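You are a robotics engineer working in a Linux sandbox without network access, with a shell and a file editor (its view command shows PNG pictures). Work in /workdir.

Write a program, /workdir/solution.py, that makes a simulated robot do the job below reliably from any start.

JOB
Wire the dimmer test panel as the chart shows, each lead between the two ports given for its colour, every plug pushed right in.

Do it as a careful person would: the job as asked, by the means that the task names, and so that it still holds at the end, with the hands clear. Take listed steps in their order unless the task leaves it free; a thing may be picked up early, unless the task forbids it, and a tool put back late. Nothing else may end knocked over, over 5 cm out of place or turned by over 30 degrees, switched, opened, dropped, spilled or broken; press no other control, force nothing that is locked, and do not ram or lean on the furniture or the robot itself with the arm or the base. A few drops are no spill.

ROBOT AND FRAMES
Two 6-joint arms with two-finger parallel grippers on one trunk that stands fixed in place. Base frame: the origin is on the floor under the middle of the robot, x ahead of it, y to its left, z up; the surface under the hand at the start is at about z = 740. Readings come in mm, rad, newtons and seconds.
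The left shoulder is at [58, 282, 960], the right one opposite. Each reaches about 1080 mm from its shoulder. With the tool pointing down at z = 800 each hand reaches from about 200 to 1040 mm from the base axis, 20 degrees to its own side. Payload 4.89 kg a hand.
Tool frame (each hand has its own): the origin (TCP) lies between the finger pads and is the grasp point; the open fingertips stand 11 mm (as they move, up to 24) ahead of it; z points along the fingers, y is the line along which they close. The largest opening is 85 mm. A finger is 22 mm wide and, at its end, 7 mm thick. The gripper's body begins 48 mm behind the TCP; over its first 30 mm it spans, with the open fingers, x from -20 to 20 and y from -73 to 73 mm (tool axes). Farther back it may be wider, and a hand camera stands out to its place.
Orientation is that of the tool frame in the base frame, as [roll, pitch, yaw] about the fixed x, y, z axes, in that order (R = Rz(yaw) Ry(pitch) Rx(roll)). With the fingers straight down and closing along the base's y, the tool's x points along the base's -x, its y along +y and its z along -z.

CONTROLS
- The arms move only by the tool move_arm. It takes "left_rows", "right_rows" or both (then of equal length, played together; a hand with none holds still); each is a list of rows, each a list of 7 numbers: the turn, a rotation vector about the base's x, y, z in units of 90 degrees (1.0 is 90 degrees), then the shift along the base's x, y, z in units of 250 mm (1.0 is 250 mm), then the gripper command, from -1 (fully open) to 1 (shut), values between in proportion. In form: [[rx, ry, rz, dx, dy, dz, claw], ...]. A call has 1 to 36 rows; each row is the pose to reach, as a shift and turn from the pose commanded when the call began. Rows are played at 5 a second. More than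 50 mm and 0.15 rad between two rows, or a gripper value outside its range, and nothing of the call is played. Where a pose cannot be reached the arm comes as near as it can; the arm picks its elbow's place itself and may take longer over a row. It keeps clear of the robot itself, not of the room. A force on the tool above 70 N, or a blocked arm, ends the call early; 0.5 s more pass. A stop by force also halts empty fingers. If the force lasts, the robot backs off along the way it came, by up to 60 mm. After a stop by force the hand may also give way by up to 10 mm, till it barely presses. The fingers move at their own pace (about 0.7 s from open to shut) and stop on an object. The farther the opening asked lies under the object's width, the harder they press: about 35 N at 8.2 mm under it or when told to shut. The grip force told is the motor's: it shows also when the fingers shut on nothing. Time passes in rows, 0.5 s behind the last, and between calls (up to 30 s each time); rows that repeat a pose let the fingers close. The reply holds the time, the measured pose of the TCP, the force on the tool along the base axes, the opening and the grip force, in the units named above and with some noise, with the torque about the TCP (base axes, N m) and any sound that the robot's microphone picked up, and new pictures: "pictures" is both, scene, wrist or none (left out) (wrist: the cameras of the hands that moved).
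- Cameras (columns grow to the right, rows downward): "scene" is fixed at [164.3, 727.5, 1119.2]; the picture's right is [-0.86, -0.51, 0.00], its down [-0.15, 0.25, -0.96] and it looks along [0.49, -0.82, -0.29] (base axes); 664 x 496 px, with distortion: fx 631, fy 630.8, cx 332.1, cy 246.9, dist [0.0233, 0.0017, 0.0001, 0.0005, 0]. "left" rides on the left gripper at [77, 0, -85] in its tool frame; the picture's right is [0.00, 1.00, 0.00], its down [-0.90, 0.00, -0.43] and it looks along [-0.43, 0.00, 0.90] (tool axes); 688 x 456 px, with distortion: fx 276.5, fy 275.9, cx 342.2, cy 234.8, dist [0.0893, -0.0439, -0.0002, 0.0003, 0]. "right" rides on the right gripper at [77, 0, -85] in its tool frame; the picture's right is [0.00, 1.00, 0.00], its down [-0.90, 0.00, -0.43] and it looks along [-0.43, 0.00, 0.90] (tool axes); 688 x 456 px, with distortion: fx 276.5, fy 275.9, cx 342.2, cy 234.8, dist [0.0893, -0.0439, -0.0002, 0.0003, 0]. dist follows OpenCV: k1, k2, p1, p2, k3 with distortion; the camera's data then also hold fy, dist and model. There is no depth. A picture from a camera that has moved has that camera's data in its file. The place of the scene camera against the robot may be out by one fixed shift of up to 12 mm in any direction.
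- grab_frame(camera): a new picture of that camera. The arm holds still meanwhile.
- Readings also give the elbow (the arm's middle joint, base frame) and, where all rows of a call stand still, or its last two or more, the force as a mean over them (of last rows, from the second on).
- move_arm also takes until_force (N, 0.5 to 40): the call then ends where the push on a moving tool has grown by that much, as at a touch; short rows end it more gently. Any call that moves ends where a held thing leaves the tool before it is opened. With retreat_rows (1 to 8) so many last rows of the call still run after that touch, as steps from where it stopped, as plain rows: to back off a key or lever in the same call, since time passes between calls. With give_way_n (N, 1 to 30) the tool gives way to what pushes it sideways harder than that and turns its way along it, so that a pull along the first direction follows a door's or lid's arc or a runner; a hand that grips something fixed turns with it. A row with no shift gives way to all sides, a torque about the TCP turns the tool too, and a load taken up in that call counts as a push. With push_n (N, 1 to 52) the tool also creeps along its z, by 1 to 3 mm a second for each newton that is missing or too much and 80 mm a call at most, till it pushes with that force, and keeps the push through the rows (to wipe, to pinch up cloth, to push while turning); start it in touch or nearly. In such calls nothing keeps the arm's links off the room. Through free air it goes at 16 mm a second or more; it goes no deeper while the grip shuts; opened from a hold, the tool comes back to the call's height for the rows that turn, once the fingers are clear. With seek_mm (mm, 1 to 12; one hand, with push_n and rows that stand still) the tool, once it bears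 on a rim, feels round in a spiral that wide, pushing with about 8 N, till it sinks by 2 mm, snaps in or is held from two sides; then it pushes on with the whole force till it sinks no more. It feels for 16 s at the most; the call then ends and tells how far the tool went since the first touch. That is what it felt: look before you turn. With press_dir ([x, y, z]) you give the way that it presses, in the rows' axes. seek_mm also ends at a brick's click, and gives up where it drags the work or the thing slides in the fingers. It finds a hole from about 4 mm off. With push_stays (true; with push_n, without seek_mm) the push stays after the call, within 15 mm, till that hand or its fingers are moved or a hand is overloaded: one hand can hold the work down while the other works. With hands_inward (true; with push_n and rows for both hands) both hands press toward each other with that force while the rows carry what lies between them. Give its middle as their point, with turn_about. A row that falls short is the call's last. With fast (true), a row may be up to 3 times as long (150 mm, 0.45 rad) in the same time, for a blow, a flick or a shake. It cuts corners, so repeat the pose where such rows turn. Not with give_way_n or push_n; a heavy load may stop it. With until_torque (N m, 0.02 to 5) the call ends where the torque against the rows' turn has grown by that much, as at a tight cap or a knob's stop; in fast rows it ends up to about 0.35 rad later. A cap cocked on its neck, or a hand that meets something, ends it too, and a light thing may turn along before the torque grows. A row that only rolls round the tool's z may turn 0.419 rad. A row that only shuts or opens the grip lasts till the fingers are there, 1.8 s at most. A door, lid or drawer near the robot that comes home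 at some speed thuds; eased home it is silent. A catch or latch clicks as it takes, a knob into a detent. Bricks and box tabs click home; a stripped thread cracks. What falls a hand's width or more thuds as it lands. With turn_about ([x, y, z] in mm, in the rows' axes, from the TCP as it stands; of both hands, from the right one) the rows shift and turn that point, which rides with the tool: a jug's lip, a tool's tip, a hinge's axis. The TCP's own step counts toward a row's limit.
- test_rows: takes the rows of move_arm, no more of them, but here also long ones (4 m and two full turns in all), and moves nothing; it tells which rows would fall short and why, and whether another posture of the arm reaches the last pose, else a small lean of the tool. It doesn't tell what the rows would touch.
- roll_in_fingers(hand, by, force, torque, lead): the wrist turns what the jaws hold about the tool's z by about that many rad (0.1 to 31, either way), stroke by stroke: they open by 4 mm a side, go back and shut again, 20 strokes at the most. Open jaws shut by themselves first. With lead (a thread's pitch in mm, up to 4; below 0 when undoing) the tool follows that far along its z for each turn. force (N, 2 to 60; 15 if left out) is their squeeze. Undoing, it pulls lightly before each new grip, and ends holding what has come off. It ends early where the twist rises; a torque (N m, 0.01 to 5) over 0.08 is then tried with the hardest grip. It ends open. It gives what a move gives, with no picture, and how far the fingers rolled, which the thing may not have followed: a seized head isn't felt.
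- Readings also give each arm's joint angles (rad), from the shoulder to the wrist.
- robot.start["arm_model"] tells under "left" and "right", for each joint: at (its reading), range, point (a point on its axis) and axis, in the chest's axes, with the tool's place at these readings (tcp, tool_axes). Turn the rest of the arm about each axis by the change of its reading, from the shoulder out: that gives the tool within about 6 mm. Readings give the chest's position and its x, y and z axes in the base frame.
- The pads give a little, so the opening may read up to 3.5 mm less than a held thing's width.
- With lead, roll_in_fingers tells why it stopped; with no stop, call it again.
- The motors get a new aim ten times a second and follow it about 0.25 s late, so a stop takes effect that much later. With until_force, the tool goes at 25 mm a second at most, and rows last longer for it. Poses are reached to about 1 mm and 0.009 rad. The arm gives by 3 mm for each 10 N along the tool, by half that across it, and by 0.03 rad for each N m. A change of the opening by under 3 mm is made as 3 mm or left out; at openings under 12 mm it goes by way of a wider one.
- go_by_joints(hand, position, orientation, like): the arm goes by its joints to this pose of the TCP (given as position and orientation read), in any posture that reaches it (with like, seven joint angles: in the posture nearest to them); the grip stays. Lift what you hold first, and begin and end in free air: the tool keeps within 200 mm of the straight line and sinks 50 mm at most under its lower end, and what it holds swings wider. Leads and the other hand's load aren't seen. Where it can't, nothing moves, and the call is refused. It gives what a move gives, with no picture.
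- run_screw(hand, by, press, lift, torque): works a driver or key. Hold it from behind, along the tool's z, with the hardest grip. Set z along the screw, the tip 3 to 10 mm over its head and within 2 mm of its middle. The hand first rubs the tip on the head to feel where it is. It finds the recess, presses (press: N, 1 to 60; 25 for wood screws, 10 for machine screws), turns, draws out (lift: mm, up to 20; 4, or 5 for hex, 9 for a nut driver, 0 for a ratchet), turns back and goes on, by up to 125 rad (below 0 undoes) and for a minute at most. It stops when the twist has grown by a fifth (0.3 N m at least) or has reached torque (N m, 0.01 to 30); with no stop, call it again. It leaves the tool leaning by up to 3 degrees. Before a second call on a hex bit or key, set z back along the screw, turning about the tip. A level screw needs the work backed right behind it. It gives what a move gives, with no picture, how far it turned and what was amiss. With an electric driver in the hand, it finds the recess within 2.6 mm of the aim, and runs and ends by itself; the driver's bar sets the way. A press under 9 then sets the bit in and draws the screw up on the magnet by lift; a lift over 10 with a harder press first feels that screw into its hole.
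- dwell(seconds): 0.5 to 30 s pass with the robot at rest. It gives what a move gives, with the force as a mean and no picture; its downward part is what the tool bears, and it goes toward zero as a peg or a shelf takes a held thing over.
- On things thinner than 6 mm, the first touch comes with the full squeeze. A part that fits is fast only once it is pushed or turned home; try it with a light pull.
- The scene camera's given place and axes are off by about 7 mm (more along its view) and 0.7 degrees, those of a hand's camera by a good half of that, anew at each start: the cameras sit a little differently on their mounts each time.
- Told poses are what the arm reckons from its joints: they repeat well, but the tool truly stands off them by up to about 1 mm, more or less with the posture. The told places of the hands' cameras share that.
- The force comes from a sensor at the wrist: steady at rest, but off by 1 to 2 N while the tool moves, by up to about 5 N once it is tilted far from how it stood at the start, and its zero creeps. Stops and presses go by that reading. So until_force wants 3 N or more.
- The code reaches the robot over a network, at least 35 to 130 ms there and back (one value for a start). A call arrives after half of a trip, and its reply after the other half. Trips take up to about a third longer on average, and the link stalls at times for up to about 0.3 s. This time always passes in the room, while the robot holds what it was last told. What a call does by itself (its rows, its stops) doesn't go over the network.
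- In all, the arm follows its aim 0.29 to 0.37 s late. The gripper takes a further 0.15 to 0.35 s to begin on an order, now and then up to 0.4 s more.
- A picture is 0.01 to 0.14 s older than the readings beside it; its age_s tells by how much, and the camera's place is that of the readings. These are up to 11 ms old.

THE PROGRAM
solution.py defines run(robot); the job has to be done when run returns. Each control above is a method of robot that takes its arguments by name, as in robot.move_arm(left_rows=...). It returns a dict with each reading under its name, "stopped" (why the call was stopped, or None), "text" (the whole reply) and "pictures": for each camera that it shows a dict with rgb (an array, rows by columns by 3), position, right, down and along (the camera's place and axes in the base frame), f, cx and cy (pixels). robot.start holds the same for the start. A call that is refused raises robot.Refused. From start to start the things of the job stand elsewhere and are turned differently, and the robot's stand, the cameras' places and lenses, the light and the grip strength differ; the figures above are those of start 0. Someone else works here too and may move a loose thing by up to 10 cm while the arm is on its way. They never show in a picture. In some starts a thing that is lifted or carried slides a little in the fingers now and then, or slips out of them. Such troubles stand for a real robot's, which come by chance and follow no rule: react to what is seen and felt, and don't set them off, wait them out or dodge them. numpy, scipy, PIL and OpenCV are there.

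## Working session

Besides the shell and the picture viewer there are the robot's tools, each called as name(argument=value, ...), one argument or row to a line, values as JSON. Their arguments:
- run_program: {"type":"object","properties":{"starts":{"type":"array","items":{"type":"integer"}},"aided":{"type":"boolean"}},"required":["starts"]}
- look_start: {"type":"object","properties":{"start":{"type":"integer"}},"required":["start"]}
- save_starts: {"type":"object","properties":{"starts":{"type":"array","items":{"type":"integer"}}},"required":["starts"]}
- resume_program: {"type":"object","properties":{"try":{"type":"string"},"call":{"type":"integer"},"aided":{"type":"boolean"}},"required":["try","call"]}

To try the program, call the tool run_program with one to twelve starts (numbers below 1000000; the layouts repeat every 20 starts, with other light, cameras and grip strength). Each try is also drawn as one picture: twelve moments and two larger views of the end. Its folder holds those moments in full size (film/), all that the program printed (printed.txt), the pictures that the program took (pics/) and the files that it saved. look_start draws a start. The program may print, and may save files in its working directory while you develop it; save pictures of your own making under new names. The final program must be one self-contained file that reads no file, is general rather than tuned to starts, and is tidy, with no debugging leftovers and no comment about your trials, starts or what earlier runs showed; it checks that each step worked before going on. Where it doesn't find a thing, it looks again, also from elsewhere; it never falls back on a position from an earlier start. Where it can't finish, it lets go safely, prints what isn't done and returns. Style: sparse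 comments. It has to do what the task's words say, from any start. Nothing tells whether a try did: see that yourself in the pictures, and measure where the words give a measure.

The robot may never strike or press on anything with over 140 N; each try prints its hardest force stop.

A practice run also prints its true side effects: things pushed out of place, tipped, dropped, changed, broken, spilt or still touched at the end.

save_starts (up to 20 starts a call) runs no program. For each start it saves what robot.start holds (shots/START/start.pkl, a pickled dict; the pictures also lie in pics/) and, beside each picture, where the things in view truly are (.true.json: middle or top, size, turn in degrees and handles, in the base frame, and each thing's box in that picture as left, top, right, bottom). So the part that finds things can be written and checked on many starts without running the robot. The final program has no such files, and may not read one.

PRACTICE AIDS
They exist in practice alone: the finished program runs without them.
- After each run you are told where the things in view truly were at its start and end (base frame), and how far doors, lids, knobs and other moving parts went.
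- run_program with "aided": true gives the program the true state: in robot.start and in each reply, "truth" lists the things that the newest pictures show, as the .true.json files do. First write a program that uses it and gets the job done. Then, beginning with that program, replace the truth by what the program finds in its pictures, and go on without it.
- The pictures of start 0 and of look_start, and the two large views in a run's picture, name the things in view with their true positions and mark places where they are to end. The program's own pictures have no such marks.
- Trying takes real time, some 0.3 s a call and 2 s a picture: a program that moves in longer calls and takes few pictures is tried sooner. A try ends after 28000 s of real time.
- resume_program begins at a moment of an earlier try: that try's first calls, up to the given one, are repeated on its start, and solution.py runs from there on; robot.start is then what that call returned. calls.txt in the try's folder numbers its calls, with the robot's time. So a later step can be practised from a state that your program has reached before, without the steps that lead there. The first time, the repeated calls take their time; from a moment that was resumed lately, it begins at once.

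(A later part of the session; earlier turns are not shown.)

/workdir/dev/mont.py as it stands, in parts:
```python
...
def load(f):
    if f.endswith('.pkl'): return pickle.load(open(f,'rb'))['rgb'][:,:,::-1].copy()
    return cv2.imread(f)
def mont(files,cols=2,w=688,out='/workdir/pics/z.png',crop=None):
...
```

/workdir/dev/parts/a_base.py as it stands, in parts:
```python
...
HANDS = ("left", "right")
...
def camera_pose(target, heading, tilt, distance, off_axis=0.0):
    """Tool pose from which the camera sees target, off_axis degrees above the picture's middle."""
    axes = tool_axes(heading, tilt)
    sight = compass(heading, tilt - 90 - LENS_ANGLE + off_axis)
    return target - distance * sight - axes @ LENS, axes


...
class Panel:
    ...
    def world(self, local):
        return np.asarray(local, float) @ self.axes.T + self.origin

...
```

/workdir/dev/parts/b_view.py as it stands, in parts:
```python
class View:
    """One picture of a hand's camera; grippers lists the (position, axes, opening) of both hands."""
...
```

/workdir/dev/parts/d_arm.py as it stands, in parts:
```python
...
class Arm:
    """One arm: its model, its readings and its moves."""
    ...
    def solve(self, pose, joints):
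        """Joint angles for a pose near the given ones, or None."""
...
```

```bash
cd /workdir; cat dev/parts/b_view.py
```

```text
class View:
    """One picture of a hand's camera; grippers lists the (position, axes, opening) of both hands."""

    def __init__(self, picture, grippers, mount):
        self.rgb = picture["rgb"].astype(np.float32)
        self.focal = np.array([picture["f"], picture.get("fy", picture["f"])])
        self.centre = np.array([picture["cx"], picture["cy"]])
        self.dist = np.array(picture.get("dist", np.zeros(5)), float)
        axes = np.column_stack([picture["right"], picture["down"], picture["along"]])
        self.told = np.array(picture["position"], float), Rotation.from_matrix(axes).as_matrix()
        self.grippers = grippers
        self.remount(mount)

    def remount(self, mount):
        position, axes = self.told
        self.position, self.axes = position + axes @ mount[:3], axes @ turn(mount[3:])

    def project(self, points):
        q = (points - self.position) @ self.axes
        depth = np.maximum(q[..., 2], 1.0)
        x, y = q[..., 0] / depth, q[..., 1] / depth
        k1, k2, p1, p2, k3 = self.dist
        r2 = np.minimum(x * x + y * y, 2.4)
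        gain = 1 + r2 * (k1 + r2 * (k2 + r2 * k3))
        u = x * gain + 2 * p1 * x * y + p2 * (r2 + 2 * x * x)
        v = y * gain + 2 * p2 * x * y + p1 * (r2 + 2 * y * y)
        pixels = np.stack([u, v], -1) * self.focal + self.centre
        return np.where(q[..., 2:] > 1, np.clip(pixels, -5000, 5000), -5000)

    @staticmethod
    def sample(image, pixels):
        flat = pixels.reshape(-1, 2).astype(np.float32)
        padded = np.vstack([flat, np.zeros((-len(flat) % 256, 2), np.float32)]).reshape(-1, 256, 2)
        values = cv2.remap(image, padded, None, cv2.INTER_LINEAR)
        return values.reshape(-1, *image.shape[2:])[:len(flat)].reshape(pixels.shape[:-1] + image.shape[2:])

    def flatten(self, origin, axes, half_sizes):
        """The picture laid onto a plane at 1 mm a pixel, and where it is valid."""
        a, b = np.meshgrid(*[np.arange(-half, half + 1.0) for half in half_sizes], indexing="ij")
        pixels = self.project(origin + a[..., None] * axes[:, 0] + b[..., None] * axes[:, 1])
        return self.sample(self.rgb, pixels), self.sample(self.clear, pixels) > 0.99

    @cached_property
    def clear(self):
        """1 where no gripper is in the way."""
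        hidden = np.zeros(self.rgb.shape[:2], np.uint8)
        for position, axes, opening in self.grippers:
            for part in gripper_parts(opening):
                corners = part.reshape(-1, 3) @ axes.T + position
                depth = (corners - self.position) @ self.axes[:, 2]
                if depth.min() < 15:
                    continue
                hull = cv2.convexHull(np.round(self.project(corners) * 8).astype(np.int32))
                cv2.fillConvexPoly(hidden, hull, 1, shift=3)
                cv2.polylines(hidden, [hull], True, 1, int(2 * self.focal[0] / depth.mean()) + 1, shift=3)
        return 1 - hidden.astype(np.float32)

    @cached_property
    def tones(self):
        """Log redness, blueness and brightness, each against the teal mat's."""
        log = np.log(cv2.GaussianBlur(self.rgb, (0, 0), 0.6) + 6)
        tones = np.dstack([log[..., 0] - log[..., 1], log[..., 2] - log[..., 1], log[..., 1]])
        mat = (np.abs(tones[..., 0] + 0.37) < 0.17) & (np.abs(tones[..., 1] + 0.07) < 0.15)
        if mat.sum() < 2000:
            return tones - np.float32([-0.33, -0.07, np.median(tones[..., 2])])
        return tones - np.median(tones[mat], axis=0)

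    @cached_property
    def likeness(self):
        return colour_likeness(self.tones)


def colour_likeness(tones):
    red, blue, light = np.moveaxis(tones, -1, 0)
    grey = ramp(red, 0.08, 0.22) * ramp(red, 0.68, 0.52) * ramp(np.abs(blue), 0.34, 0.2)
    return {
        "black": grey * ramp(light, 0.15, -0.25),
        "white": grey * ramp(light, -0.25, 0.1),
        "red": ramp(red + 0.7 * blue, 0.5, 0.85),
        "blue": ramp(blue - 0.3 * np.maximum(red, 0), 0.15, 0.38),
        "yellow": ramp(blue + red, -0.02, -0.25) * ramp(blue, -0.35, -0.6),
    }


def disc_mean(image, radius):
    size = np.arange(-int(radius) - 1, int(radius) + 2)
    kernel = np.clip(radius + 0.5 - np.hypot(*np.meshgrid(size, size)), 0, 1).astype(np.float32)
    return cv2.filter2D(image, -1, kernel / kernel.sum())


def peaks(response, floor, spacing, most):
    found = np.argwhere((response == ndimage.maximum_filter(response, spacing)) & (response > floor))
    return found[np.argsort(-response[tuple(found.T)])[:most]]


def match_grid(spots, scales, tolerance):
    """Best fit of the port grid to 2-D spots: (matched ports, their spots)."""
    model, spots = GRID[:, 0] + 1j * GRID[:, 1], spots[:, 0] + 1j * spots[:, 1]
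    best, best_score = ([], np.zeros((0, 2))), 0.0
    for (a, b), (i, j) in itertools.product(itertools.permutations(spots, 2), itertools.combinations(range(10), 2)):
        factor = (b - a) / (model[j] - model[i])
        if j - i < 2 or i // 5 != j // 5 or not scales[0] < abs(factor) < scales[1] or factor.real < 0:
            continue
        gaps = np.abs((a + factor * (model - model[i]))[:, None] - spots) / (tolerance * abs(factor))
        score = np.maximum(1 - gaps.min(1) ** 2, 0).sum()
        if score > best_score:
            matched = np.flatnonzero(gaps.min(1) < 1)
            hits = spots[gaps.argmin(1)[matched]]
            best, best_score = (matched, np.column_stack([hits.real, hits.imag])), score
    return best


def find_panel(view):
    """Rough pose of the panel from its dark sockets, or None."""
    origin, half = np.array([650.0, 0.0, TABLE_Z + PANEL_HEIGHT]), np.array([350, 450])
    flat, valid = view.flatten(origin, np.eye(3), half)
    light = np.log(flat[..., 1] + 6)
    inner = disc_mean(light, 8)
    around = (disc_mean(light, 15) * 15 ** 2 - disc_mean(light, 11) * 11 ** 2) / (15 ** 2 - 11 ** 2)
    valid = cv2.erode(valid.astype(np.uint8), np.ones((15, 15)))
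    spots = peaks((around - inner) * valid, 0.3, 25, 24) - half
    matched, spots = match_grid(spots.astype(float), (0.88, 1.14), 4.0)
    if len(matched) < 7:
        return None
    model = GRID[matched, :2]
    (cos, sin, x, y), *_ = np.linalg.lstsq(
        np.vstack([np.column_stack([model * (1, -1), np.tile((1, 0), (len(model), 1))]),
                   np.column_stack([model[:, ::-1], np.tile((0, 1), (len(model), 1))])]), spots.T.ravel(), rcond=None)
    origin = view.position + (origin + (x, y, 0) - view.position) / np.hypot(cos, sin)
    panels = [Panel(origin, np.degrees(np.arctan2(sin, cos)) + flip) for flip in (0, 180)]
    strip = np.array([(70, y, 0) for y in range(-150, 151, 10)])
    return max(panels, key=lambda p: np.median(view.sample(view.rgb, view.project(p.world(strip)))[:, 0]))


def socket_centre(view, guess, reach):
    """Pixel of the socket's middle near guess, from the rim of its dark disc; None if it isn't plain to see."""
    angles = np.radians(np.arange(0, 360, 9))
    rays = np.column_stack([np.cos(angles), np.sin(angles), 0 * angles])
    radii = np.arange(SOCKET_RADIUS - 3.5, SOCKET_RADIUS + 3.6, 0.25)
    green = np.ascontiguousarray(view.rgb[..., 1])
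    steps = np.arange(-reach, reach + 1.0)
    tries = guess + np.array([(x, y, 0) for x in steps for y in steps])
    inner, outer = (view.sample(green, view.project(tries[:, None] + r * rays)).mean(1) for r in (7.0, 11.0))
    centre = tries[np.argmax(outer - inner)]
    for _ in range(2):
        pixels = view.project(centre + rays[:, None] * radii[:, None])
        if view.sample(view.clear, pixels).min() < 0.99:
            return None
        profiles = view.sample(green, pixels)
        dark, bright = np.median(profiles[:, 2:6]), np.median(profiles[:, -3:])
        if bright < 1.4 * dark:
            return None
        rim = radii[0] + 0.25 * ramp(profiles, 0.75 * bright + 0.25 * dark, 0.25 * bright + 0.75 * dark).sum(1)
        fit = least_squares(lambda p: rays[:, :2] @ p[:2] + p[2] - rim, [0, 0, SOCKET_RADIUS],
                            loss="cauchy", f_scale=0.2)
        centre = centre + (*fit.x[:2], 0)
    if np.percentile(np.abs(fit.fun), 60) > 0.35 or abs(fit.x[2] - SOCKET_RADIUS) > 1.0:
        return None
    return view.project(centre)


def calibrate(views, panel):
    """Fits a camera's place on its mount and the panel's pose to the sockets in several views."""
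    state = np.r_[np.zeros(6), panel.origin, panel.yaw]
    spread = np.array([4, 4, 4, 0.008, 0.008, 0.008])
    for reach in (16, 8, 2):
        sockets = Panel(state[6:9], state[9]).world(GRID)
        seen = [{k: pixel for k, socket in enumerate(sockets)
                 if (pixel := socket_centre(view, socket, reach)) is not None} for view in views]
        if sum(len(found) >= 3 for found in seen) < 3:
            raise Trouble("too few sockets are to be seen")

        def misses(x):
            sockets, out = Panel(x[6:9], x[9]).world(GRID), [0.2 * x[:6] / spread]
            for view, found in zip(views, seen):
                view.remount(x[:6])
                if found:
                    out.append((view.project(sockets[list(found)]) - np.array(list(found.values()))).ravel())
            return np.concatenate(out)

        state = least_squares(misses, state, loss="soft_l1", f_scale=0.4, x_scale=np.r_[spread, 4, 4, 4, 1]).x
        miss = np.median(np.abs(misses(state)))
        for view in views:
            view.__dict__.pop("clear", None)
    if miss > 0.6:
        raise Trouble("the sockets don't agree between the pictures")
    return state[:6], Panel(state[6:9], state[9])


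def read_chart(view, middle, heading):
    """{colour: its two ports} from the chart's drawing of the panel, or None."""
    axes, half = np.column_stack([compass(heading, 60), compass(heading + 90)]), np.array([170, 300])
    flat, valid = view.flatten(middle, axes, half)
    log = np.log(flat + 6)
    tones = np.dstack([log[..., 0] - log[..., 1], log[..., 2] - log[..., 1], log[..., 1]])
    paper = valid & (np.abs(tones[..., :2]).max(-1) < 0.14)
    if paper.sum() < 10000:
        return None
    paper &= tones[..., 2] > np.percentile(tones[paper][:, 2], 40)
    likeness = colour_likeness(tones - np.median(tones[paper], axis=0) + np.float32([0.33, 0, 0.58]))
    ink = [likeness[colour] * valid for colour in COLOURS if colour != "white"]
    response = np.max([disc_mean(image, 7) - disc_mean(image, 16) for image in ink], axis=0)
    matched, spots = match_grid(peaks(response, 0.3, 21, 22).astype(float), (0.6, 1.5), 9.0)
    if len(matched) < 6 or min(np.sum(matched < 5), np.sum(matched >= 5)) < 2:
        return None
    warp, _ = cv2.findHomography(GRID[matched, :2], spots)
    if warp is None:
        return None
    places = cv2.perspectiveTransform(GRID[None, :, :2], warp)[0][:, ::-1]
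    shares = np.array([View.sample(disc_mean(likeness[colour], 3), places) for colour in COLOURS])
    wiring = {}
    for colour, share in zip(COLOURS, shares):
        ends = np.flatnonzero((share > 0.6) & (share == shares.max(0)))
        if len(ends) != 2:
            return None
        if View.sample(likeness[colour], np.linspace(*places[ends], 40)).mean() < 0.35:
            return None
        wiring[colour] = [PORTS[k] for k in ends]
    return wiring
```

```bash
cd /workdir; cat dev/parts/d_arm.py; cat dev/parts/rec.py; cat dev/parts/x_survey.py; cat dev/mont.py; cat dev/t1.py
```

```text
def swing_twist(axes):
    """Heading of the tool in degrees, and its swing from straight down as seen from that heading."""
    pivot = np.cross(-UP, axes[:, 2])
    swing = unit(pivot) * np.arctan2(np.linalg.norm(pivot), -axes[2, 2])
    x = turn(-swing) @ axes[:, 0]
    heading = np.degrees(np.arctan2(x[1], x[0]))
    return heading, turn(-np.radians(heading) * UP) @ swing


class Arm:
    """One arm: its model, its readings and its moves."""

    def __init__(self, robot, name, readings):
        self.robot, self.name, self.readings = robot, name, readings
        self.side = 1 if name == "left" else -1
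        model, chest = robot.start["arm_model"][name], np.array(robot.start["chest position"])
        self.used = np.flatnonzero(np.linalg.norm(model["axis"], axis=1) > 0.5)
        self.zero, self.limits, self.pivots, self.spins = (
            np.array(model[key], float)[self.used] for key in ("at", "range", "point", "axis"))
        self.pivots += chest
        self.rest = np.array(model["tcp"]) + chest, np.array(model["tool_axes"]).T
        self.mount = np.zeros(6)
        self.aim = self.pose
        self.claw = -1.0
        self.holding = False

    @property
    def pose(self):
        return (np.array(self.readings[self.name + "_position"], float),
                Rotation.from_euler("xyz", self.readings[self.name + "_orientation"]).as_matrix())

    @property
    def joints(self):
        return np.array(self.readings[self.name + "_joint angles"], float)[self.used]

    @property
    def opening(self):
        return self.readings[self.name + "_grip_width"]

    @property
    def force(self):
        return np.array(self.readings[self.name + "_wrist_force"], float)

    def chain(self, joints):
        """Pivots and axes of the joints and the tool's pose."""
        axes, shift, pivots, spins = np.eye(3), np.zeros(3), [], []
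        for pivot, spin, step in zip(self.pivots, self.spins, turn(self.spins * (joints - self.zero)[:, None])):
            pivots.append(axes @ pivot + shift)
            spins.append(axes @ spin)
            axes = axes @ step
            shift = pivots[-1] - axes @ pivot
        return np.array(pivots), np.array(spins), axes @ self.rest[0] + shift, axes @ self.rest[1]

    def solve(self, pose, joints):
        """Joint angles for a pose near the given ones, or None."""
        for _ in range(25):
            pivots, spins, position, axes = self.chain(joints)
            miss = np.r_[(pose[0] - position) / 300, turn_between(axes, pose[1])]
            if np.abs(miss).max() < 2e-3:
                inside = (joints > self.limits[:, 0] + 0.08) & (joints < self.limits[:, 1] - 0.08)
                return joints if inside.all() and abs(spins[3] @ spins[5]) < 0.94 else None
            jacobian = np.hstack([np.cross(spins, position - pivots) / 300, spins]).T
            step = np.linalg.solve(jacobian.T @ jacobian + 1e-3 * np.eye(6), jacobian.T @ miss)
            joints = joints + step / max(1, np.abs(step).max() / 0.5)
        return None

    def links(self, joints):
        """Middles of balls of about 52 mm radius that fill the forearm and wrist."""
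        pivots, spins, position, axes = self.chain(joints)
        hub = pivots[5] - 100 * axes[:, 2]
        return np.vstack([np.linspace(pivots[2], pivots[3], 7), np.linspace(pivots[3], pivots[4], 3),
                          np.linspace(pivots[4], hub, 3), hub - 15 * axes[:, 2], np.linspace(hub, pivots[5], 3)])

    def line(self, start, goal, step=45.0):
        """Poses from start to goal in rows that may be played; the wrist never winds through its stop."""
        (h0, s0), (h1, s1) = swing_twist(start[1]), swing_twist(goal[1])
        for_heading = []
        for heading, (position, _) in ((h0, start), (h1, goal)):
            reach = position - self.pivots[0]
            rest = np.degrees(np.arctan2(reach[1], reach[0])) + 14 * self.side
            for_heading.append((heading - rest) % 360 + rest)
        h0, h1 = for_heading
        angle = np.radians(abs(h1 - h0)) + np.linalg.norm(s1 - s0)
        count = int(max(np.linalg.norm(goal[0] - start[0]) / step, angle / (0.14 * min(1, step / 25)))) + 1
        return [(start[0] + t * (goal[0] - start[0]),
                 turn(np.radians(h0 + t * (h1 - h0)) * UP) @ turn(s0 + t * (s1 - s0)) @ tool_axes(0, 0))
                for t in np.arange(1, count + 1) / count]

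    def route(self, goals, step=45.0):
        poses = [self.aim]
        for goal in goals:
            poses += self.line(poses[-1], goal, step)
        return poses[1:]

    def play(self, poses, **options):
        """Plays poses as rows; returns why the robot stopped early, or None."""
        for first in range(0, len(poses), 36):
            part = poses[first:first + 36]
            rows = [[*(turn_between(self.aim[1], axes) / (np.pi / 2)), *((position - self.aim[0]) / 250), self.claw]
                    for position, axes in part]
            reply = self.robot.move_arm(**{self.name + "_rows": np.array(rows).tolist()}, **options)
            self.readings.update(reply)
            self.aim = self.pose if reply["stopped"] else part[-1]
            if reply["stopped"]:
                return reply["stopped"]
        return None

    def move(self, *goals, step=45.0, settle=1):
        """Goes through the goals in free air and checks that it got there."""
        poses = self.route(goals, step)
        stopped = self.play(poses + poses[-1:] * settle)
        if stopped and "left the tool" in stopped and not self.holding:
            stopped = self.play(self.route(goals[-1:], step))
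        if stopped:
            raise Trouble(f"the {self.name} arm stopped: {stopped}")
        position, axes = self.pose
        if np.linalg.norm(position - self.aim[0]) > 6 or np.linalg.norm(turn_between(axes, self.aim[1])) > 0.06:
            self.aim = self.pose
            raise Trouble(f"the {self.name} arm fell short")

    def set_opening(self, opening):
        self.claw = float(np.clip(1 - 2 * opening / 85, -1, 1))

    def grip(self, opening):
        self.set_opening(opening)
        for _ in range(2):
            self.play([self.aim] * 2)
            if abs(self.opening - opening) < 2.5 or self.readings[self.name + "_grasp_force"] > 15:
                break



import pickle as _pk, time as _tm, sys as _sys
np.set_printoptions(precision=1, suppress=True, linewidth=220)
class _Rec:
    def __init__(s, robot):
        s._r = robot; s.start = robot.start; s.Refused = robot.Refused; s.state = dict(robot.start); s.log = []; s.t0 = _tm.time(); s.notes = []
    def move_arm(s, **kw):
        r = s._r.move_arm(**kw); s.state.update(r)
        if r['stopped']: print('   [stop]', r['clock'], r['stopped'][:110])
        for l in r['text'].split('\n'):
            if 'heard' in l: print('   [%s]' % l, r['clock'])
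        return r
    def grab_frame(s, camera):
        r = s._r.grab_frame(camera=camera); p = r['pictures'][camera]
        f = _sys._getframe(1); names = []
        while f and len(names) < 4: names.append(f.f_code.co_name); f = f.f_back
        s.log.append(dict(cam=camera, pic={k: v for k, v in p.items() if k != 'rgb'}, state={k: v for k, v in s.state.items() if k.startswith(('left', 'right', 'clock'))}, truth=r.get('truth'), by=names))
        s.truth = r.get('truth')
        return r
    def __getattr__(s, k): return getattr(s._r, k)
    def note(s, kind, **kw): s.notes.append(dict(kind=kind, n=len(s.log), clock=s.state['clock'], **kw))
    def save(s):
        _pk.dump(dict(log=s.log, notes=s.notes), open('rec.pkl', 'wb')); print('real time', round(_tm.time() - s.t0), 'cpu', round(_tm.process_time()))
_run = run
def run(robot):
    rec = _Rec(robot)
    try: _run(rec)
    finally: rec.save()
def run(robot):
    readings = dict(robot.start)
    arms = {h: Arm(robot, h, readings) for h in HANDS}
    def look(arm):
        pic = robot.grab_frame(camera=arm.name)["pictures"][arm.name]
        return View(pic, [(*a.pose, a.opening) for a in arms.values()], arm.mount)
    park = lambda a: (np.array([520, 330 * a.side, 1030.]), tool_axes(180, 0))
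    arms['right'].move(park(arms['right']))
    a = arms['left']
    a.move((np.array([580, 0, 1020.]), tool_axes(180, 5)))
    panel = find_panel(look(a)); print(panel.origin, panel.yaw)
    for a in arms.values():
        views = []
        for off, hd, tl, d in [(0, 0, 5, 250), (60, 65, 10, 180), (0, 70, -15, 220), (0, 0, -20, 200), (-60, -65, 10, 180), (0, -70, -15, 220)]:
            a.move(camera_pose(panel.world([0, off, 0]), panel.yaw + 180 + hd, tl, d, 8), settle=2)
            views.append(look(a))
        a.mount, p = calibrate(views, panel); print(a.name, a.mount[:3], np.degrees(a.mount[3:]).round(2).tolist(), p.origin.round(2).tolist(), round(p.yaw, 2))
        robot.note('cal', hand=a.name, mount=a.mount, origin=p.origin, yaw=p.yaw)
        mid = p.world([265, 0, 60])
        a.move(camera_pose(mid, p.yaw + 180, -35, 300, 3), settle=2)
        print(read_chart(look(a), mid, p.yaw))
        for u, v in [(-60, 200), (100, 250), (20, 330)]:
            a.move(camera_pose(p.world([u, v * a.side, -34]) * 0.5 + p.world([20, 260 * a.side, -34]) * .5 + p.axes @ [(u - 20) / 2, (v - 260) * a.side / 2, 0], p.yaw + 180, 25 - (20 - u) / 5, 270, 8), settle=2)
            look(a)
        a.move(park(a))
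import sys,pickle,cv2,numpy as np
def load(f):
    if f.endswith('.pkl'): return pickle.load(open(f,'rb'))['rgb'][:,:,::-1].copy()
    return cv2.imread(f)
def mont(files,cols=2,w=688,out='/workdir/pics/z.png',crop=None):
    ims=[]
    for f in files:
        im=load(f) if isinstance(f,str) else f
        if crop: im=im[crop[1]:crop[3],crop[0]:crop[2]]
        h=int(w*im.shape[0]/im.shape[1]) if not ims else ims[0].shape[0]
        im=cv2.resize(im,(w,h),interpolation=cv2.INTER_CUBIC if w>im.shape[1] else cv2.INTER_AREA)
        if isinstance(f,str): cv2.putText(im,f.split('/')[-1][:-4],(3,14),0,.5,(255,0,255),1)
        ims.append(im)
    while len(ims)%cols: ims.append(ims[0]*0)
    cv2.imwrite(out,np.vstack([np.hstack(ims[i:i+cols]) for i in range(0,len(ims),cols)]))
if __name__=='__main__':
    a=sys.argv[1:]; crop=None
    if a[2].count(',')==3: crop=[int(v) for v in a.pop(2).split(',')]
    mont(a[2:],int(a[0]),int(a[1]),crop=crop)
exec(open('parts/a_base.py').read()+open('parts/b_view.py').read()+open('parts/d_arm.py').read())
import pickle,time
np.set_printoptions(precision=2, suppress=True, linewidth=200)
def V(d,s,m=np.zeros(6)): return View(d,[(np.array(s[h+'_position']),Rotation.from_euler('xyz',s[h+'_orientation']).as_matrix(),s[h+'_grip_width']) for h in HANDS],m)
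for s in range(20):
    D=pickle.load(open(f'../shots/{s}/start.pkl','rb')); t=time.time()
    o=[find_panel(V(D['pictures'][h],D)) for h in HANDS]
    print(s,[None if p is None else (p.origin.round().tolist(),round(p.yaw,1)) for p in o],round(time.time()-t,1))
vs=[V(d,d['state']) for d in [pickle.load(open(f'../runs/002_start0/{n}.pkl','rb')) for n in ['v0','v1','v2','v3','v4','v5']]]
t=time.time();m,p=calibrate(vs,find_panel(vs[0])); print(m[:3],np.degrees(m[3:]),p.origin,p.yaw,time.time()-t)
class R: start=pickle.load(open('../shots/0/start.pkl','rb'))
a=Arm(R,'left',dict(R.start)); d=pickle.load(open('../runs/003_start0/a3.pkl','rb'))['state']
pose=(np.array(d['left_position']),Rotation.from_euler('xyz',d['left_orientation']).as_matrix()); t=time.time(); print(a.solve(pose,a.joints),d['left_joint angles'],time.time()-t)
```

run_program(
  starts=[0,3,15,17,19,10],
  aided=true,
)

```text
start 0: the program crashed; ended at 32 s after 20 calls; force stops 0; side effects: none; picture: runs/007_start0/film.png
truly, at the start (base frame, mm): black test lead middle [524.0, 307.0, 754.0]; black test plug middle [502.0, 214.0, 757.0], turned 171.0 degrees; black test plug middle [546.0, 214.0, 757.0], turned 4.0 degrees; red test lead middle [564.0, -301.0, 754.0]; red test plug middle [542.0, -208.0, 757.0], turned 15.0 degrees; red test plug middle [586.0, -208.0, 757.0], turned 168.0 degrees; yellow test lead middle [724.0, 307.0, 754.0]; yellow test plug middle [702.0, 214.0, 757.0], turned 173.0 degrees; yellow test plug middle [746.0, 214.0, 757.0], turned 6.0 degrees; blue test lead middle [684.0, -301.0, 754.0]; blue test plug middle [662.0, -208.0, 757.0], turned 14.0 degrees; blue test plug middle [706.0, -208.0, 757.0], turned 16.0 degrees; white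 test lead middle [624.0, 307.0, 754.0]; white test plug middle [602.0, 214.0, 757.0], turned 171.0 degrees; white test plug middle [646.0, 214.0, 757.0], turned 4.0 degrees; blue t-shirt middle [603.0, 534.0, 786.0], its own corners (two of the hem, then the upper outer ends) [[561.0, 436.0, 742.0], [579.0, 468.0, 741.0], [642.0, 437.0, 770.0], [629.0, 438.0, 744.0]], the middle of its top edge [624.0, 593.0, 819.0], 12% lying open
truly, at the end (base frame, mm): black test lead middle [524.0, 307.0, 754.0]; black test plug middle [502.0, 214.0, 757.0], turned 171.0 degrees; black test plug middle [546.0, 214.0, 757.0], turned 4.0 degrees; red test lead middle [564.0, -301.0, 754.0]; red test plug middle [542.0, -208.0, 757.0], turned 15.0 degrees; red test plug middle [586.0, -208.0, 757.0], turned 168.0 degrees; yellow test lead middle [724.0, 307.0, 754.0]; yellow test plug middle [702.0, 214.0, 757.0], turned 173.0 degrees; yellow test plug middle [746.0, 214.0, 757.0], turned 6.0 degrees; blue test lead middle [684.0, -301.0, 754.0]; blue test plug middle [662.0, -208.0, 757.0], turned 14.0 degrees; blue test plug middle [706.0, -208.0, 757.0], turned 16.0 degrees; white test lead middle [624.0, 307.0, 754.0]; white test plug middle [602.0, 214.0, 757.0], turned 171.0 degrees; white test plug middle [646.0, 214.0, 757.0], turned 4.0 degrees; wiring chart middle [897.0, 21.0, 873.0], turned -90.0 degrees
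[599.9   8.2 786. ] -0.041924053168156034
left [-4.4 -2.1  0.6] [0.01, -0.1, -0.02] [598.16, 2.98, 785.0] -0.0
{'black': [(0, 1), (1, 0)], 'red': [(0, 0), (1, 2)], 'blue': [(0, 4), (1, 3)], 'yellow': [(0, 2), (1, 4)], 'white': [(0, 3), (1, 1)]}
real time 52 cpu 2
Traceback (most recent call last):
  File "solution.py", line 551, in run
    try: _run(rec)
         ~~~~^^^^^
  File "solution.py", line 522, in run
    a.move(camera_pose(p.world([u, v * a.side, -34]) * 0.5 + p.world([20, 260 * a.side, -34]) * .5 + p.axes @ [(u - 20) / 2, (v - 260) * a.side / 2, 0], p.yaw + 180, 25 - (20 - u) / 5, 270, 8), settle=2)
    ~~~~~~^^^^^^^^^^^^^^^^^^^^^^^^^^^^^^^^^^^^^^^^^^^^^^^^^^^^^^^^^^^^^^^^^^^^^^^^^^^^^^^^^^^^^^^^^^^^^^^^^^^^^^^^^^^^^^^^^^^^^^^^^^^^^^^^^^^^^^^^^^^^^^^^^^^^^^^^^^^^^^^^^^^^^^^^^^^^^^^^^^^^^^^^^^^^^^^^^
  File "solution.py", line 487, in move
    raise Trouble(f"the {self.name} arm fell short")
<run_path>.Trouble: the left arm fell short

start 3: the program crashed; ended at 30 s after 20 calls; force stops 0; side effects: none; picture: runs/007_start3/film.png
truly, at the start (base frame, mm): black test lead middle [574.0, 257.0, 754.0]; black test plug middle [552.0, 164.0, 757.0], turned 171.0 degrees; black test plug middle [596.0, 164.0, 757.0], turned 4.0 degrees; red test lead middle [614.0, -351.0, 754.0]; red test plug middle [592.0, -258.0, 757.0], turned 15.0 degrees; red test plug middle [636.0, -258.0, 757.0], turned 168.0 degrees; yellow test lead middle [774.0, 257.0, 754.0]; yellow test plug middle [752.0, 164.0, 757.0], turned 173.0 degrees; yellow test plug middle [796.0, 164.0, 757.0], turned 6.0 degrees; blue test lead middle [734.0, -351.0, 754.0]; blue test plug middle [712.0, -258.0, 757.0], turned 14.0 degrees; blue test plug middle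 [756.0, -258.0, 757.0], turned 16.0 degrees; white test lead middle [674.0, 257.0, 754.0]; white test plug middle [652.0, 164.0, 757.0], turned 171.0 degrees; white test plug middle [696.0, 164.0, 757.0], turned 4.0 degrees; dimmer test panel middle [689.0, -47.0, 788.0], turned -90.0 degrees
truly, at the end (base frame, mm): black test lead middle [574.0, 257.0, 754.0]; black test plug middle [552.0, 164.0, 757.0], turned 171.0 degrees; black test plug middle [596.0, 164.0, 757.0], turned 4.0 degrees; red test lead middle [614.0, -351.0, 754.0]; red test plug middle [592.0, -258.0, 757.0], turned 15.0 degrees; red test plug middle [636.0, -258.0, 757.0], turned 168.0 degrees; yellow test lead middle [774.0, 257.0, 754.0]; yellow test plug middle [752.0, 164.0, 757.0], turned 173.0 degrees; yellow test plug middle [796.0, 164.0, 757.0], turned 6.0 degrees; blue test lead middle [734.0, -351.0, 754.0]; blue test plug middle [712.0, -258.0, 757.0], turned 14.0 degrees; blue test plug middle [756.0, -258.0, 757.0], turned 16.0 degrees; white test lead middle [674.0, 257.0, 754.0]; white test plug middle [652.0, 164.0, 757.0], turned 171.0 degrees; white test plug middle [696.0, 164.0, 757.0], turned 4.0 degrees; dimmer test panel middle [689.0, -47.0, 788.0], turned -90.0 degrees
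[645.1 -49.1 787.5] -0.29536670192979186
left [-0.   2.2  3.3] [0.09, 0.09, -0.05] [647.61, -47.86, 784.79] -0.19
{'black': [(0, 1), (1, 0)], 'red': [(0, 0), (1, 2)], 'blue': [(0, 4), (1, 3)], 'yellow': [(0, 2), (1, 4)], 'white': [(0, 3), (1, 1)]}
real time 48 cpu 3
Traceback (most recent call last):
  File "solution.py", line 551, in run
    try: _run(rec)
         ~~~~^^^^^
  File "solution.py", line 522, in run
    a.move(camera_pose(p.world([u, v * a.side, -34]) * 0.5 + p.world([20, 260 * a.side, -34]) * .5 + p.axes @ [(u - 20) / 2, (v - 260) * a.side / 2, 0], p.yaw + 180, 25 - (20 - u) / 5, 270, 8), settle=2)
    ~~~~~~^^^^^^^^^^^^^^^^^^^^^^^^^^^^^^^^^^^^^^^^^^^^^^^^^^^^^^^^^^^^^^^^^^^^^^^^^^^^^^^^^^^^^^^^^^^^^^^^^^^^^^^^^^^^^^^^^^^^^^^^^^^^^^^^^^^^^^^^^^^^^^^^^^^^^^^^^^^^^^^^^^^^^^^^^^^^^^^^^^^^^^^^^^^^^^^^^
  File "solution.py", line 487, in move
    raise Trouble(f"the {self.name} arm fell short")
<run_path>.Trouble: the left arm fell short

start 15: the program crashed; ended at 31 s after 20 calls; force stops 0; side effects: none; picture: runs/007_start15/film.png
truly, at the start (base frame, mm): black test lead middle [524.0, 307.0, 754.0]; black test plug middle [502.0, 214.0, 757.0], turned 171.0 degrees; black test plug middle [546.0, 214.0, 757.0], turned 4.0 degrees; red test lead middle [564.0, -301.0, 754.0]; red test plug middle [542.0, -208.0, 757.0], turned 15.0 degrees; red test plug middle [586.0, -208.0, 757.0], turned 168.0 degrees; yellow test lead middle [724.0, 307.0, 754.0]; yellow test plug middle [702.0, 214.0, 757.0], turned 173.0 degrees; yellow test plug middle [746.0, 214.0, 757.0], turned 6.0 degrees; blue test lead middle [684.0, -301.0, 754.0]; blue test plug middle [662.0, -208.0, 757.0], turned 14.0 degrees; blue test plug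 middle [706.0, -208.0, 757.0], turned 16.0 degrees; white test lead middle [624.0, 307.0, 754.0]; white test plug middle [602.0, 214.0, 757.0], turned 171.0 degrees; white test plug middle [646.0, 214.0, 757.0], turned 4.0 degrees; blue t-shirt middle [603.0, 534.0, 786.0], its own corners (two of the hem, then the upper outer ends) [[561.0, 436.0, 742.0], [579.0, 468.0, 741.0], [642.0, 437.0, 770.0], [629.0, 438.0, 744.0]], the middle of its top edge [624.0, 593.0, 819.0], 12% lying open
truly, at the end (base frame, mm): black test lead middle [524.0, 307.0, 754.0]; black test plug middle [502.0, 214.0, 757.0], turned 171.0 degrees; black test plug middle [546.0, 214.0, 757.0], turned 4.0 degrees; red test lead middle [564.0, -301.0, 754.0]; red test plug middle [542.0, -208.0, 757.0], turned 15.0 degrees; red test plug middle [586.0, -208.0, 757.0], turned 168.0 degrees; yellow test lead middle [724.0, 307.0, 754.0]; yellow test plug middle [702.0, 214.0, 757.0], turned 173.0 degrees; yellow test plug middle [746.0, 214.0, 757.0], turned 6.0 degrees; blue test lead middle [684.0, -301.0, 754.0]; blue test plug middle [662.0, -208.0, 757.0], turned 14.0 degrees; blue test plug middle [706.0, -208.0, 757.0], turned 16.0 degrees; white test lead middle [624.0, 307.0, 754.0]; white test plug middle [602.0, 214.0, 757.0], turned 171.0 degrees; white test plug middle [646.0, 214.0, 757.0], turned 4.0 degrees; wiring chart middle [894.0, 3.0, 873.0], turned -90.0 degrees
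[600.8  -0.  785. ] -0.1681880223120537
left [ 3.3  0.2 -0.1] [0.2, 0.08, -0.34] [599.04, 3.63, 785.31] 0.17
{'black': [(0, 1), (1, 0)], 'red': [(0, 0), (1, 2)], 'blue': [(0, 4), (1, 3)], 'yellow': [(0, 2), (1, 4)], 'white': [(0, 3), (1, 1)]}
real time 53 cpu 2
Traceback (most recent call last):
  File "solution.py", line 551, in run
    try: _run(rec)
         ~~~~^^^^^
  File "solution.py", line 522, in run
    a.move(camera_pose(p.world([u, v * a.side, -34]) * 0.5 + p.world([20, 260 * a.side, -34]) * .5 + p.axes @ [(u - 20) / 2, (v - 260) * a.side / 2, 0], p.yaw + 180, 25 - (20 - u) / 5, 270, 8), settle=2)
    ~~~~~~^^^^^^^^^^^^^^^^^^^^^^^^^^^^^^^^^^^^^^^^^^^^^^^^^^^^^^^^^^^^^^^^^^^^^^^^^^^^^^^^^^^^^^^^^^^^^^^^^^^^^^^^^^^^^^^^^^^^^^^^^^^^^^^^^^^^^^^^^^^^^^^^^^^^^^^^^^^^^^^^^^^^^^^^^^^^^^^^^^^^^^^^^^^^^^^^^
  File "solution.py", line 487, in move
    raise Trouble(f"the {self.name} arm fell short")
<run_path>.Trouble: the left arm fell short

start 17: the program crashed; ended at 30 s after 20 calls; force stops 0; side effects: none; picture: runs/007_start17/film.png
truly, at the start (base frame, mm): black test lead middle [524.0, 307.0, 754.0]; black test plug middle [502.0, 214.0, 757.0], turned 171.0 degrees; black test plug middle [546.0, 214.0, 757.0], turned 4.0 degrees; red test lead middle [564.0, -301.0, 754.0]; red test plug middle [542.0, -208.0, 757.0], turned 15.0 degrees; red test plug middle [586.0, -208.0, 757.0], turned 168.0 degrees; yellow test lead middle [724.0, 307.0, 754.0]; yellow test plug middle [702.0, 214.0, 757.0], turned 173.0 degrees; yellow test plug middle [746.0, 214.0, 757.0], turned 6.0 degrees; blue test lead middle [684.0, -301.0, 754.0]; blue test plug middle [662.0, -208.0, 757.0], turned 14.0 degrees; blue test plug middle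 [706.0, -208.0, 757.0], turned 16.0 degrees; white test lead middle [624.0, 307.0, 754.0]; white test plug middle [602.0, 214.0, 757.0], turned 171.0 degrees; white test plug middle [646.0, 214.0, 757.0], turned 4.0 degrees; blue t-shirt middle [603.0, 534.0, 786.0], its own corners (two of the hem, then the upper outer ends) [[561.0, 436.0, 742.0], [579.0, 468.0, 741.0], [642.0, 437.0, 770.0], [629.0, 438.0, 744.0]], the middle of its top edge [624.0, 593.0, 819.0], 12% lying open
truly, at the end (base frame, mm): black test lead middle [524.0, 307.0, 754.0]; black test plug middle [502.0, 214.0, 757.0], turned 171.0 degrees; black test plug middle [546.0, 214.0, 757.0], turned 4.0 degrees; red test lead middle [564.0, -301.0, 754.0]; red test plug middle [542.0, -208.0, 757.0], turned 15.0 degrees; red test plug middle [586.0, -208.0, 757.0], turned 168.0 degrees; yellow test lead middle [724.0, 307.0, 754.0]; yellow test plug middle [702.0, 214.0, 757.0], turned 173.0 degrees; yellow test plug middle [746.0, 214.0, 757.0], turned 6.0 degrees; blue test lead middle [684.0, -301.0, 754.0]; blue test plug middle [662.0, -208.0, 757.0], turned 14.0 degrees; blue test plug middle [706.0, -208.0, 757.0], turned 16.0 degrees; white test lead middle [624.0, 307.0, 754.0]; white test plug middle [602.0, 214.0, 757.0], turned 171.0 degrees; white test plug middle [646.0, 214.0, 757.0], turned 4.0 degrees; wiring chart middle [894.0, 3.0, 873.0], turned -90.0 degrees
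[597.    0.8 783.8] 0.12661301444287534
left [ 0.6  1.3 -0.4] [-0.14, 0.19, 0.03] [598.24, 2.73, 784.92] 0.07
{'black': [(0, 1), (1, 0)], 'red': [(0, 0), (1, 2)], 'blue': [(0, 4), (1, 3)], 'yellow': [(0, 2), (1, 4)], 'white': [(0, 3), (1, 1)]}
real time 53 cpu 2
Traceback (most recent call last):
  File "solution.py", line 551, in run
    try: _run(rec)
         ~~~~^^^^^
  File "solution.py", line 522, in run
    a.move(camera_pose(p.world([u, v * a.side, -34]) * 0.5 + p.world([20, 260 * a.side, -34]) * .5 + p.axes @ [(u - 20) / 2, (v - 260) * a.side / 2, 0], p.yaw + 180, 25 - (20 - u) / 5, 270, 8), settle=2)
    ~~~~~~^^^^^^^^^^^^^^^^^^^^^^^^^^^^^^^^^^^^^^^^^^^^^^^^^^^^^^^^^^^^^^^^^^^^^^^^^^^^^^^^^^^^^^^^^^^^^^^^^^^^^^^^^^^^^^^^^^^^^^^^^^^^^^^^^^^^^^^^^^^^^^^^^^^^^^^^^^^^^^^^^^^^^^^^^^^^^^^^^^^^^^^^^^^^^^^^^
  File "solution.py", line 487, in move
    raise Trouble(f"the {self.name} arm fell short")
<run_path>.Trouble: the left arm fell short

start 19: the program crashed; ended at 30 s after 20 calls; force stops 0; side effects: none; picture: runs/007_start19/film.png
truly, at the start (base frame, mm): black test lead middle [524.0, 307.0, 754.0]; black test plug middle [502.0, 214.0, 757.0], turned 171.0 degrees; black test plug middle [546.0, 214.0, 757.0], turned 4.0 degrees; red test lead middle [564.0, -301.0, 754.0]; red test plug middle [542.0, -208.0, 757.0], turned 15.0 degrees; red test plug middle [586.0, -208.0, 757.0], turned 168.0 degrees; yellow test lead middle [724.0, 307.0, 754.0]; yellow test plug middle [702.0, 214.0, 757.0], turned 173.0 degrees; yellow test plug middle [746.0, 214.0, 757.0], turned 6.0 degrees; blue test lead middle [684.0, -301.0, 754.0]; blue test plug middle [662.0, -208.0, 757.0], turned 14.0 degrees; blue test plug middle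 [706.0, -208.0, 757.0], turned 16.0 degrees; white test lead middle [624.0, 307.0, 754.0]; white test plug middle [602.0, 214.0, 757.0], turned 171.0 degrees; white test plug middle [646.0, 214.0, 757.0], turned 4.0 degrees; dimmer test panel middle [639.0, 3.0, 788.0], turned -90.0 degrees
truly, at the end (base frame, mm): black test lead middle [524.0, 307.0, 754.0]; black test plug middle [502.0, 214.0, 757.0], turned 171.0 degrees; black test plug middle [546.0, 214.0, 757.0], turned 4.0 degrees; red test lead middle [564.0, -301.0, 754.0]; red test plug middle [542.0, -208.0, 757.0], turned 15.0 degrees; red test plug middle [586.0, -208.0, 757.0], turned 168.0 degrees; yellow test lead middle [724.0, 307.0, 754.0]; yellow test plug middle [702.0, 214.0, 757.0], turned 173.0 degrees; yellow test plug middle [746.0, 214.0, 757.0], turned 6.0 degrees; blue test lead middle [684.0, -301.0, 754.0]; blue test plug middle [662.0, -208.0, 757.0], turned 14.0 degrees; blue test plug middle [706.0, -208.0, 757.0], turned 16.0 degrees; white test lead middle [624.0, 307.0, 754.0]; white test plug middle [602.0, 214.0, 757.0], turned 171.0 degrees; white test plug middle [646.0, 214.0, 757.0], turned 4.0 degrees; wiring chart middle [894.0, 3.0, 873.0], turned -90.0 degrees
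[596.9   3.  784.9] 0.08411637639425626
left [-2.   0.8  0.8] [-0.11, 0.12, 0.14] [598.32, 2.39, 784.77] -0.1
{'black': [(0, 1), (1, 0)], 'red': [(0, 0), (1, 2)], 'blue': [(0, 4), (1, 3)], 'yellow': [(0, 2), (1, 4)], 'white': [(0, 3), (1, 1)]}
real time 55 cpu 2
Traceback (most recent call last):
  File "solution.py", line 551, in run
    try: _run(rec)
         ~~~~^^^^^
  File "solution.py", line 522, in run
    a.move(camera_pose(p.world([u, v * a.side, -34]) * 0.5 + p.world([20, 260 * a.side, -34]) * .5 + p.axes @ [(u - 20) / 2, (v - 260) * a.side / 2, 0], p.yaw + 180, 25 - (20 - u) / 5, 270, 8), settle=2)
    ~~~~~~^^^^^^^^^^^^^^^^^^^^^^^^^^^^^^^^^^^^^^^^^^^^^^^^^^^^^^^^^^^^^^^^^^^^^^^^^^^^^^^^^^^^^^^^^^^^^^^^^^^^^^^^^^^^^^^^^^^^^^^^^^^^^^^^^^^^^^^^^^^^^^^^^^^^^^^^^^^^^^^^^^^^^^^^^^^^^^^^^^^^^^^^^^^^^^^^^
  File "solution.py", line 487, in move
    raise Trouble(f"the {self.name} arm fell short")
<run_path>.Trouble: the left arm fell short

start 10: the program crashed; ended at 30 s after 20 calls; force stops 0; side effects: none; picture: runs/007_start10/film.png
truly, at the start (base frame, mm): black test lead middle [524.0, 307.0, 754.0]; black test plug middle [502.0, 214.0, 757.0], turned 171.0 degrees; black test plug middle [546.0, 214.0, 757.0], turned 4.0 degrees; red test lead middle [564.0, -301.0, 754.0]; red test plug middle [542.0, -208.0, 757.0], turned 15.0 degrees; red test plug middle [586.0, -208.0, 757.0], turned 168.0 degrees; yellow test lead middle [724.0, 307.0, 754.0]; yellow test plug middle [702.0, 214.0, 757.0], turned 173.0 degrees; yellow test plug middle [746.0, 214.0, 757.0], turned 6.0 degrees; blue test lead middle [684.0, -301.0, 754.0]; blue test plug middle [662.0, -208.0, 757.0], turned 14.0 degrees; blue test plug middle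 [706.0, -208.0, 757.0], turned 16.0 degrees; white test lead middle [624.0, 307.0, 754.0]; white test plug middle [602.0, 214.0, 757.0], turned 171.0 degrees; white test plug middle [646.0, 214.0, 757.0], turned 4.0 degrees; dimmer test panel middle [639.0, 3.0, 788.0], turned -90.0 degrees
truly, at the end (base frame, mm): black test lead middle [524.0, 307.0, 754.0]; black test plug middle [502.0, 214.0, 757.0], turned 171.0 degrees; black test plug middle [546.0, 214.0, 757.0], turned 4.0 degrees; red test lead middle [564.0, -301.0, 754.0]; red test plug middle [542.0, -208.0, 757.0], turned 15.0 degrees; red test plug middle [586.0, -208.0, 757.0], turned 168.0 degrees; yellow test lead middle [724.0, 307.0, 754.0]; yellow test plug middle [702.0, 214.0, 757.0], turned 173.0 degrees; yellow test plug middle [746.0, 214.0, 757.0], turned 6.0 degrees; blue test lead middle [684.0, -301.0, 754.0]; blue test plug middle [662.0, -208.0, 757.0], turned 14.0 degrees; blue test plug middle [706.0, -208.0, 757.0], turned 16.0 degrees; white test lead middle [624.0, 307.0, 754.0]; white test plug middle [602.0, 214.0, 757.0], turned 171.0 degrees; white test plug middle [646.0, 214.0, 757.0], turned 4.0 degrees; wiring chart middle [894.0, 3.0, 873.0], turned -90.0 degrees
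[596.6   5.4 786.4] 0.0
left [-2.4  1.1  2.3] [-0.12, 0.0, -0.04] [598.57, 2.75, 785.09] 0.03
{'black': [(0, 1), (1, 0)], 'red': [(0, 0), (1, 2)], 'blue': [(0, 4), (1, 3)], 'yellow': [(0, 2), (1, 4)], 'white': [(0, 3), (1, 1)]}
real time 54 cpu 2
Traceback (most recent call last):
  File "solution.py", line 551, in run
    try: _run(rec)
         ~~~~^^^^^
  File "solution.py", line 522, in run
    a.move(camera_pose(p.world([u, v * a.side, -34]) * 0.5 + p.world([20, 260 * a.side, -34]) * .5 + p.axes @ [(u - 20) / 2, (v - 260) * a.side / 2, 0], p.yaw + 180, 25 - (20 - u) / 5, 270, 8), settle=2)
    ~~~~~~^^^^^^^^^^^^^^^^^^^^^^^^^^^^^^^^^^^^^^^^^^^^^^^^^^^^^^^^^^^^^^^^^^^^^^^^^^^^^^^^^^^^^^^^^^^^^^^^^^^^^^^^^^^^^^^^^^^^^^^^^^^^^^^^^^^^^^^^^^^^^^^^^^^^^^^^^^^^^^^^^^^^^^^^^^^^^^^^^^^^^^^^^^^^^^^^^
  File "solution.py", line 487, in move
    raise Trouble(f"the {self.name} arm fell short")
<run_path>.Trouble: the left arm fell short
```

```bash
cd /workdir; ls runs/007_start0 runs/007_start0/pics; tail -n 5 runs/007_start0/calls.txt | cut -c1-600; ls -la --time-style=full-iso runs/007_start*/rec.pkl
```

```text
runs/007_start0:
calls.txt
film
film.png
pics
printed.txt
rec.pkl
solution.py

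runs/007_start0/pics:
000_left.json
000_left.png
000_right.json
000_right.png
000_scene.json
000_scene.png
003_left.json
003_left.png
006_left.json
006_left.png
008_left.json
008_left.png
011_left.json
011_left.png
013_left.json
013_left.png
016_left.json
016_left.png
018_left.json
018_left.png
021_left.json
021_left.png
023_left.json
023_left.png
16 26.1 s move_arm
17 26.2 s grab_frame
18 28.9 s move_arm
19 29.2 s grab_frame
20 31.5 s move_arm
-rw-r--r-- 1 agent agent 34401 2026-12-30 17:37:47.748462082 +0000 runs/007_start0/rec.pkl
-rw-r--r-- 1 agent agent 34401 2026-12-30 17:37:49.325760775 +0000 runs/007_start10/rec.pkl
-rw-r--r-- 1 agent agent 34401 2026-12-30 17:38:08.923256407 +0000 runs/007_start15/rec.pkl
-rw-r--r-- 1 agent agent 34401 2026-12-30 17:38:05.898010157 +0000 runs/007_start17/rec.pkl
-rw-r--r-- 1 agent agent 34401 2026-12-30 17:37:50.558201071 +0000 runs/007_start19/rec.pkl
-rw-r--r-- 1 agent agent 34401 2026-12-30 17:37:43.805752904 +0000 runs/007_start3/rec.pkl
```

```bash
cd /workdir; cat > dev/load.py <<'E'
import pickle,glob,json,time,os,sys
_d=os.path.dirname(os.path.abspath('/workdir/dev/load.py'))
for _p in ['a_base','b_view','c_plug','d_arm','e_job']:
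    if os.path.exists(f'{_d}/parts/{_p}.py'): exec(compile(open(f'{_d}/parts/{_p}.py').read(),f'{_d}/parts/{_p}.py','exec'))
sys.path.insert(0,_d)
from mont import mont
np.set_printoptions(precision=2, suppress=True, linewidth=220)
def grippers(s): return [(np.array(s[h+'_position']),Rotation.from_euler('xyz',s[h+'_orientation']).as_matrix(),s[h+'_grip_width']) for h in HANDS]
class Run:
    def __init__(s,name):
        s.dir=glob.glob(f'/workdir/runs/{name}')[0]; d=pickle.load(open(s.dir+'/rec.pkl','rb')); s.log,s.notes=d['log'],d['notes']
        s.files=sorted([f for f in glob.glob(s.dir+'/pics/*.png') if not os.path.basename(f).startswith('000')],key=lambda f:int(os.path.basename(f).split('_')[0]))
        s.mount={h:np.zeros(6) for h in HANDS}; s.panel=None
        for n in s.notes:
            if n['kind']=='cal': s.mount[n['hand']]=n['mount']; s.panel=Panel(n['origin'],n['yaw'])
    def view(s,i):
        l=s.log[i]; p=dict(l['pic']); p['rgb']=cv2.imread(s.files[i])[:,:,::-1].copy()
        return View(p,grippers(l['state']),s.mount[l['cam']])
class FakeRobot: start=pickle.load(open('/workdir/shots/0/start.pkl','rb'))
E
cd dev; python3 - <<'E'
exec(open('load.py').read())
r=Run('007_start0'); print(len(r.log),len(r.files))
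a=Arm(FakeRobot,'left',dict(FakeRobot.start)); print(a.limits); print(a.pivots); print(a.spins); print(a.rest)
p=r.panel
for l in r.log: print(l['state']['left_position'],l['state']['left_joint angles'])
j=np.array(r.log[-1]['state']['left_joint angles'])[a.used]
u,v=100,250
pose=camera_pose(p.world([u, v * a.side, -34]), p.yaw + 180, 25 - (20 - u) / 5, 270, 8); print(pose); print(a.solve(pose,j))
print(r.log[-1]['truth'][:3])
mont(r.files,3,620)
E
```

```text
9 9
[[-2.97  2.97]
 [-1.66  1.95]
 [ 0.03  2.86]
 [-1.15  4.76]
 [-2.97  2.97]
 [-3.05  3.05]]
[[  59.9  420.   960. ]
 [  58.   282.   960. ]
 [ 186.   411.3 1365.8]
 [ 564.4  406.1 1263.7]
 [ 562.7  279.1 1263.7]
 [ 662.7  277.7 1163.7]]
[[ 0.    0.   -1.  ]
 [ 0.01  1.    0.  ]
 [ 0.01  1.    0.  ]
 [-0.01 -1.    0.  ]
 [ 1.   -0.01  0.  ]
 [ 0.    0.    1.  ]]
(array([ 662.7,  277.6, 1021.7]), array([[-1., -0.,  0.],
       [-0.,  1., -0.],
       [ 0., -0., -1.]]))
[580.1, 0.1, 1019.9] [0.464, 0.454, 0.0, 1.304, 1.682, 1.532, 0.464]
[615.0, 8.2, 938.4] [0.431, 0.56, 0.0, 1.354, 1.84, 1.534, 0.431]
[616.0, 102.1, 867.4] [0.243, 0.499, 0.0, 1.679, 2.14, 1.4, 1.372]
[592.8, -13.0, 909.5] [0.576, 0.599, 0.0, 1.396, 1.934, 1.827, 1.808]
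[579.6, 8.1, 891.2] [0.531, 0.463, 0.0, 1.805, 2.569, 1.745, 0.503]
[615.7, -85.3, 867.2] [0.588, 0.817, 0.0, 1.094, 1.763, 1.66, -0.539]
[592.4, 28.8, 909.6] [0.354, 0.419, 0.0, 1.758, 2.351, 1.37, -0.846]
[721.9, 3.1, 980.7] [0.471, 0.569, 0.0, 1.513, 2.639, 1.833, 0.394]
[560.8, 203.5, 922.1] [0.15, 0.293, 0.0, 1.784, 1.925, 1.55, 0.15]
(array([808.18, 252.97, 883.93]), array([[-0.75,  0.  , -0.66],
       [ 0.  ,  1.  ,  0.  ],
       [ 0.66, -0.  , -0.75]]))
None
[{'name': 'black test lead', 'centre': [524.0, 307.0, 754.0], 'corners': [[507.0, 355.0, 753.0], [502.0, 242.0, 757.0], [546.0, 242.0, 757.0], [540.0, 355.0, 753.0]], 'top_z': 757.0}, {'name': 'black test plug', 'centre': [502.0, 214.0, 757.0], 'size': [12.0, 12.0, 40.0], 'yaw': 171.0, 'tilt': 90, 'foot_top_z': [751.0, 763.0]}, {'name': 'black test plug', 'centre': [546.0, 214.0, 757.0], 'size': [12.0, 12.0, 40.0], 'yaw': 4.0, 'tilt': 90, 'foot_top_z': [751.0, 763.0]}]
```

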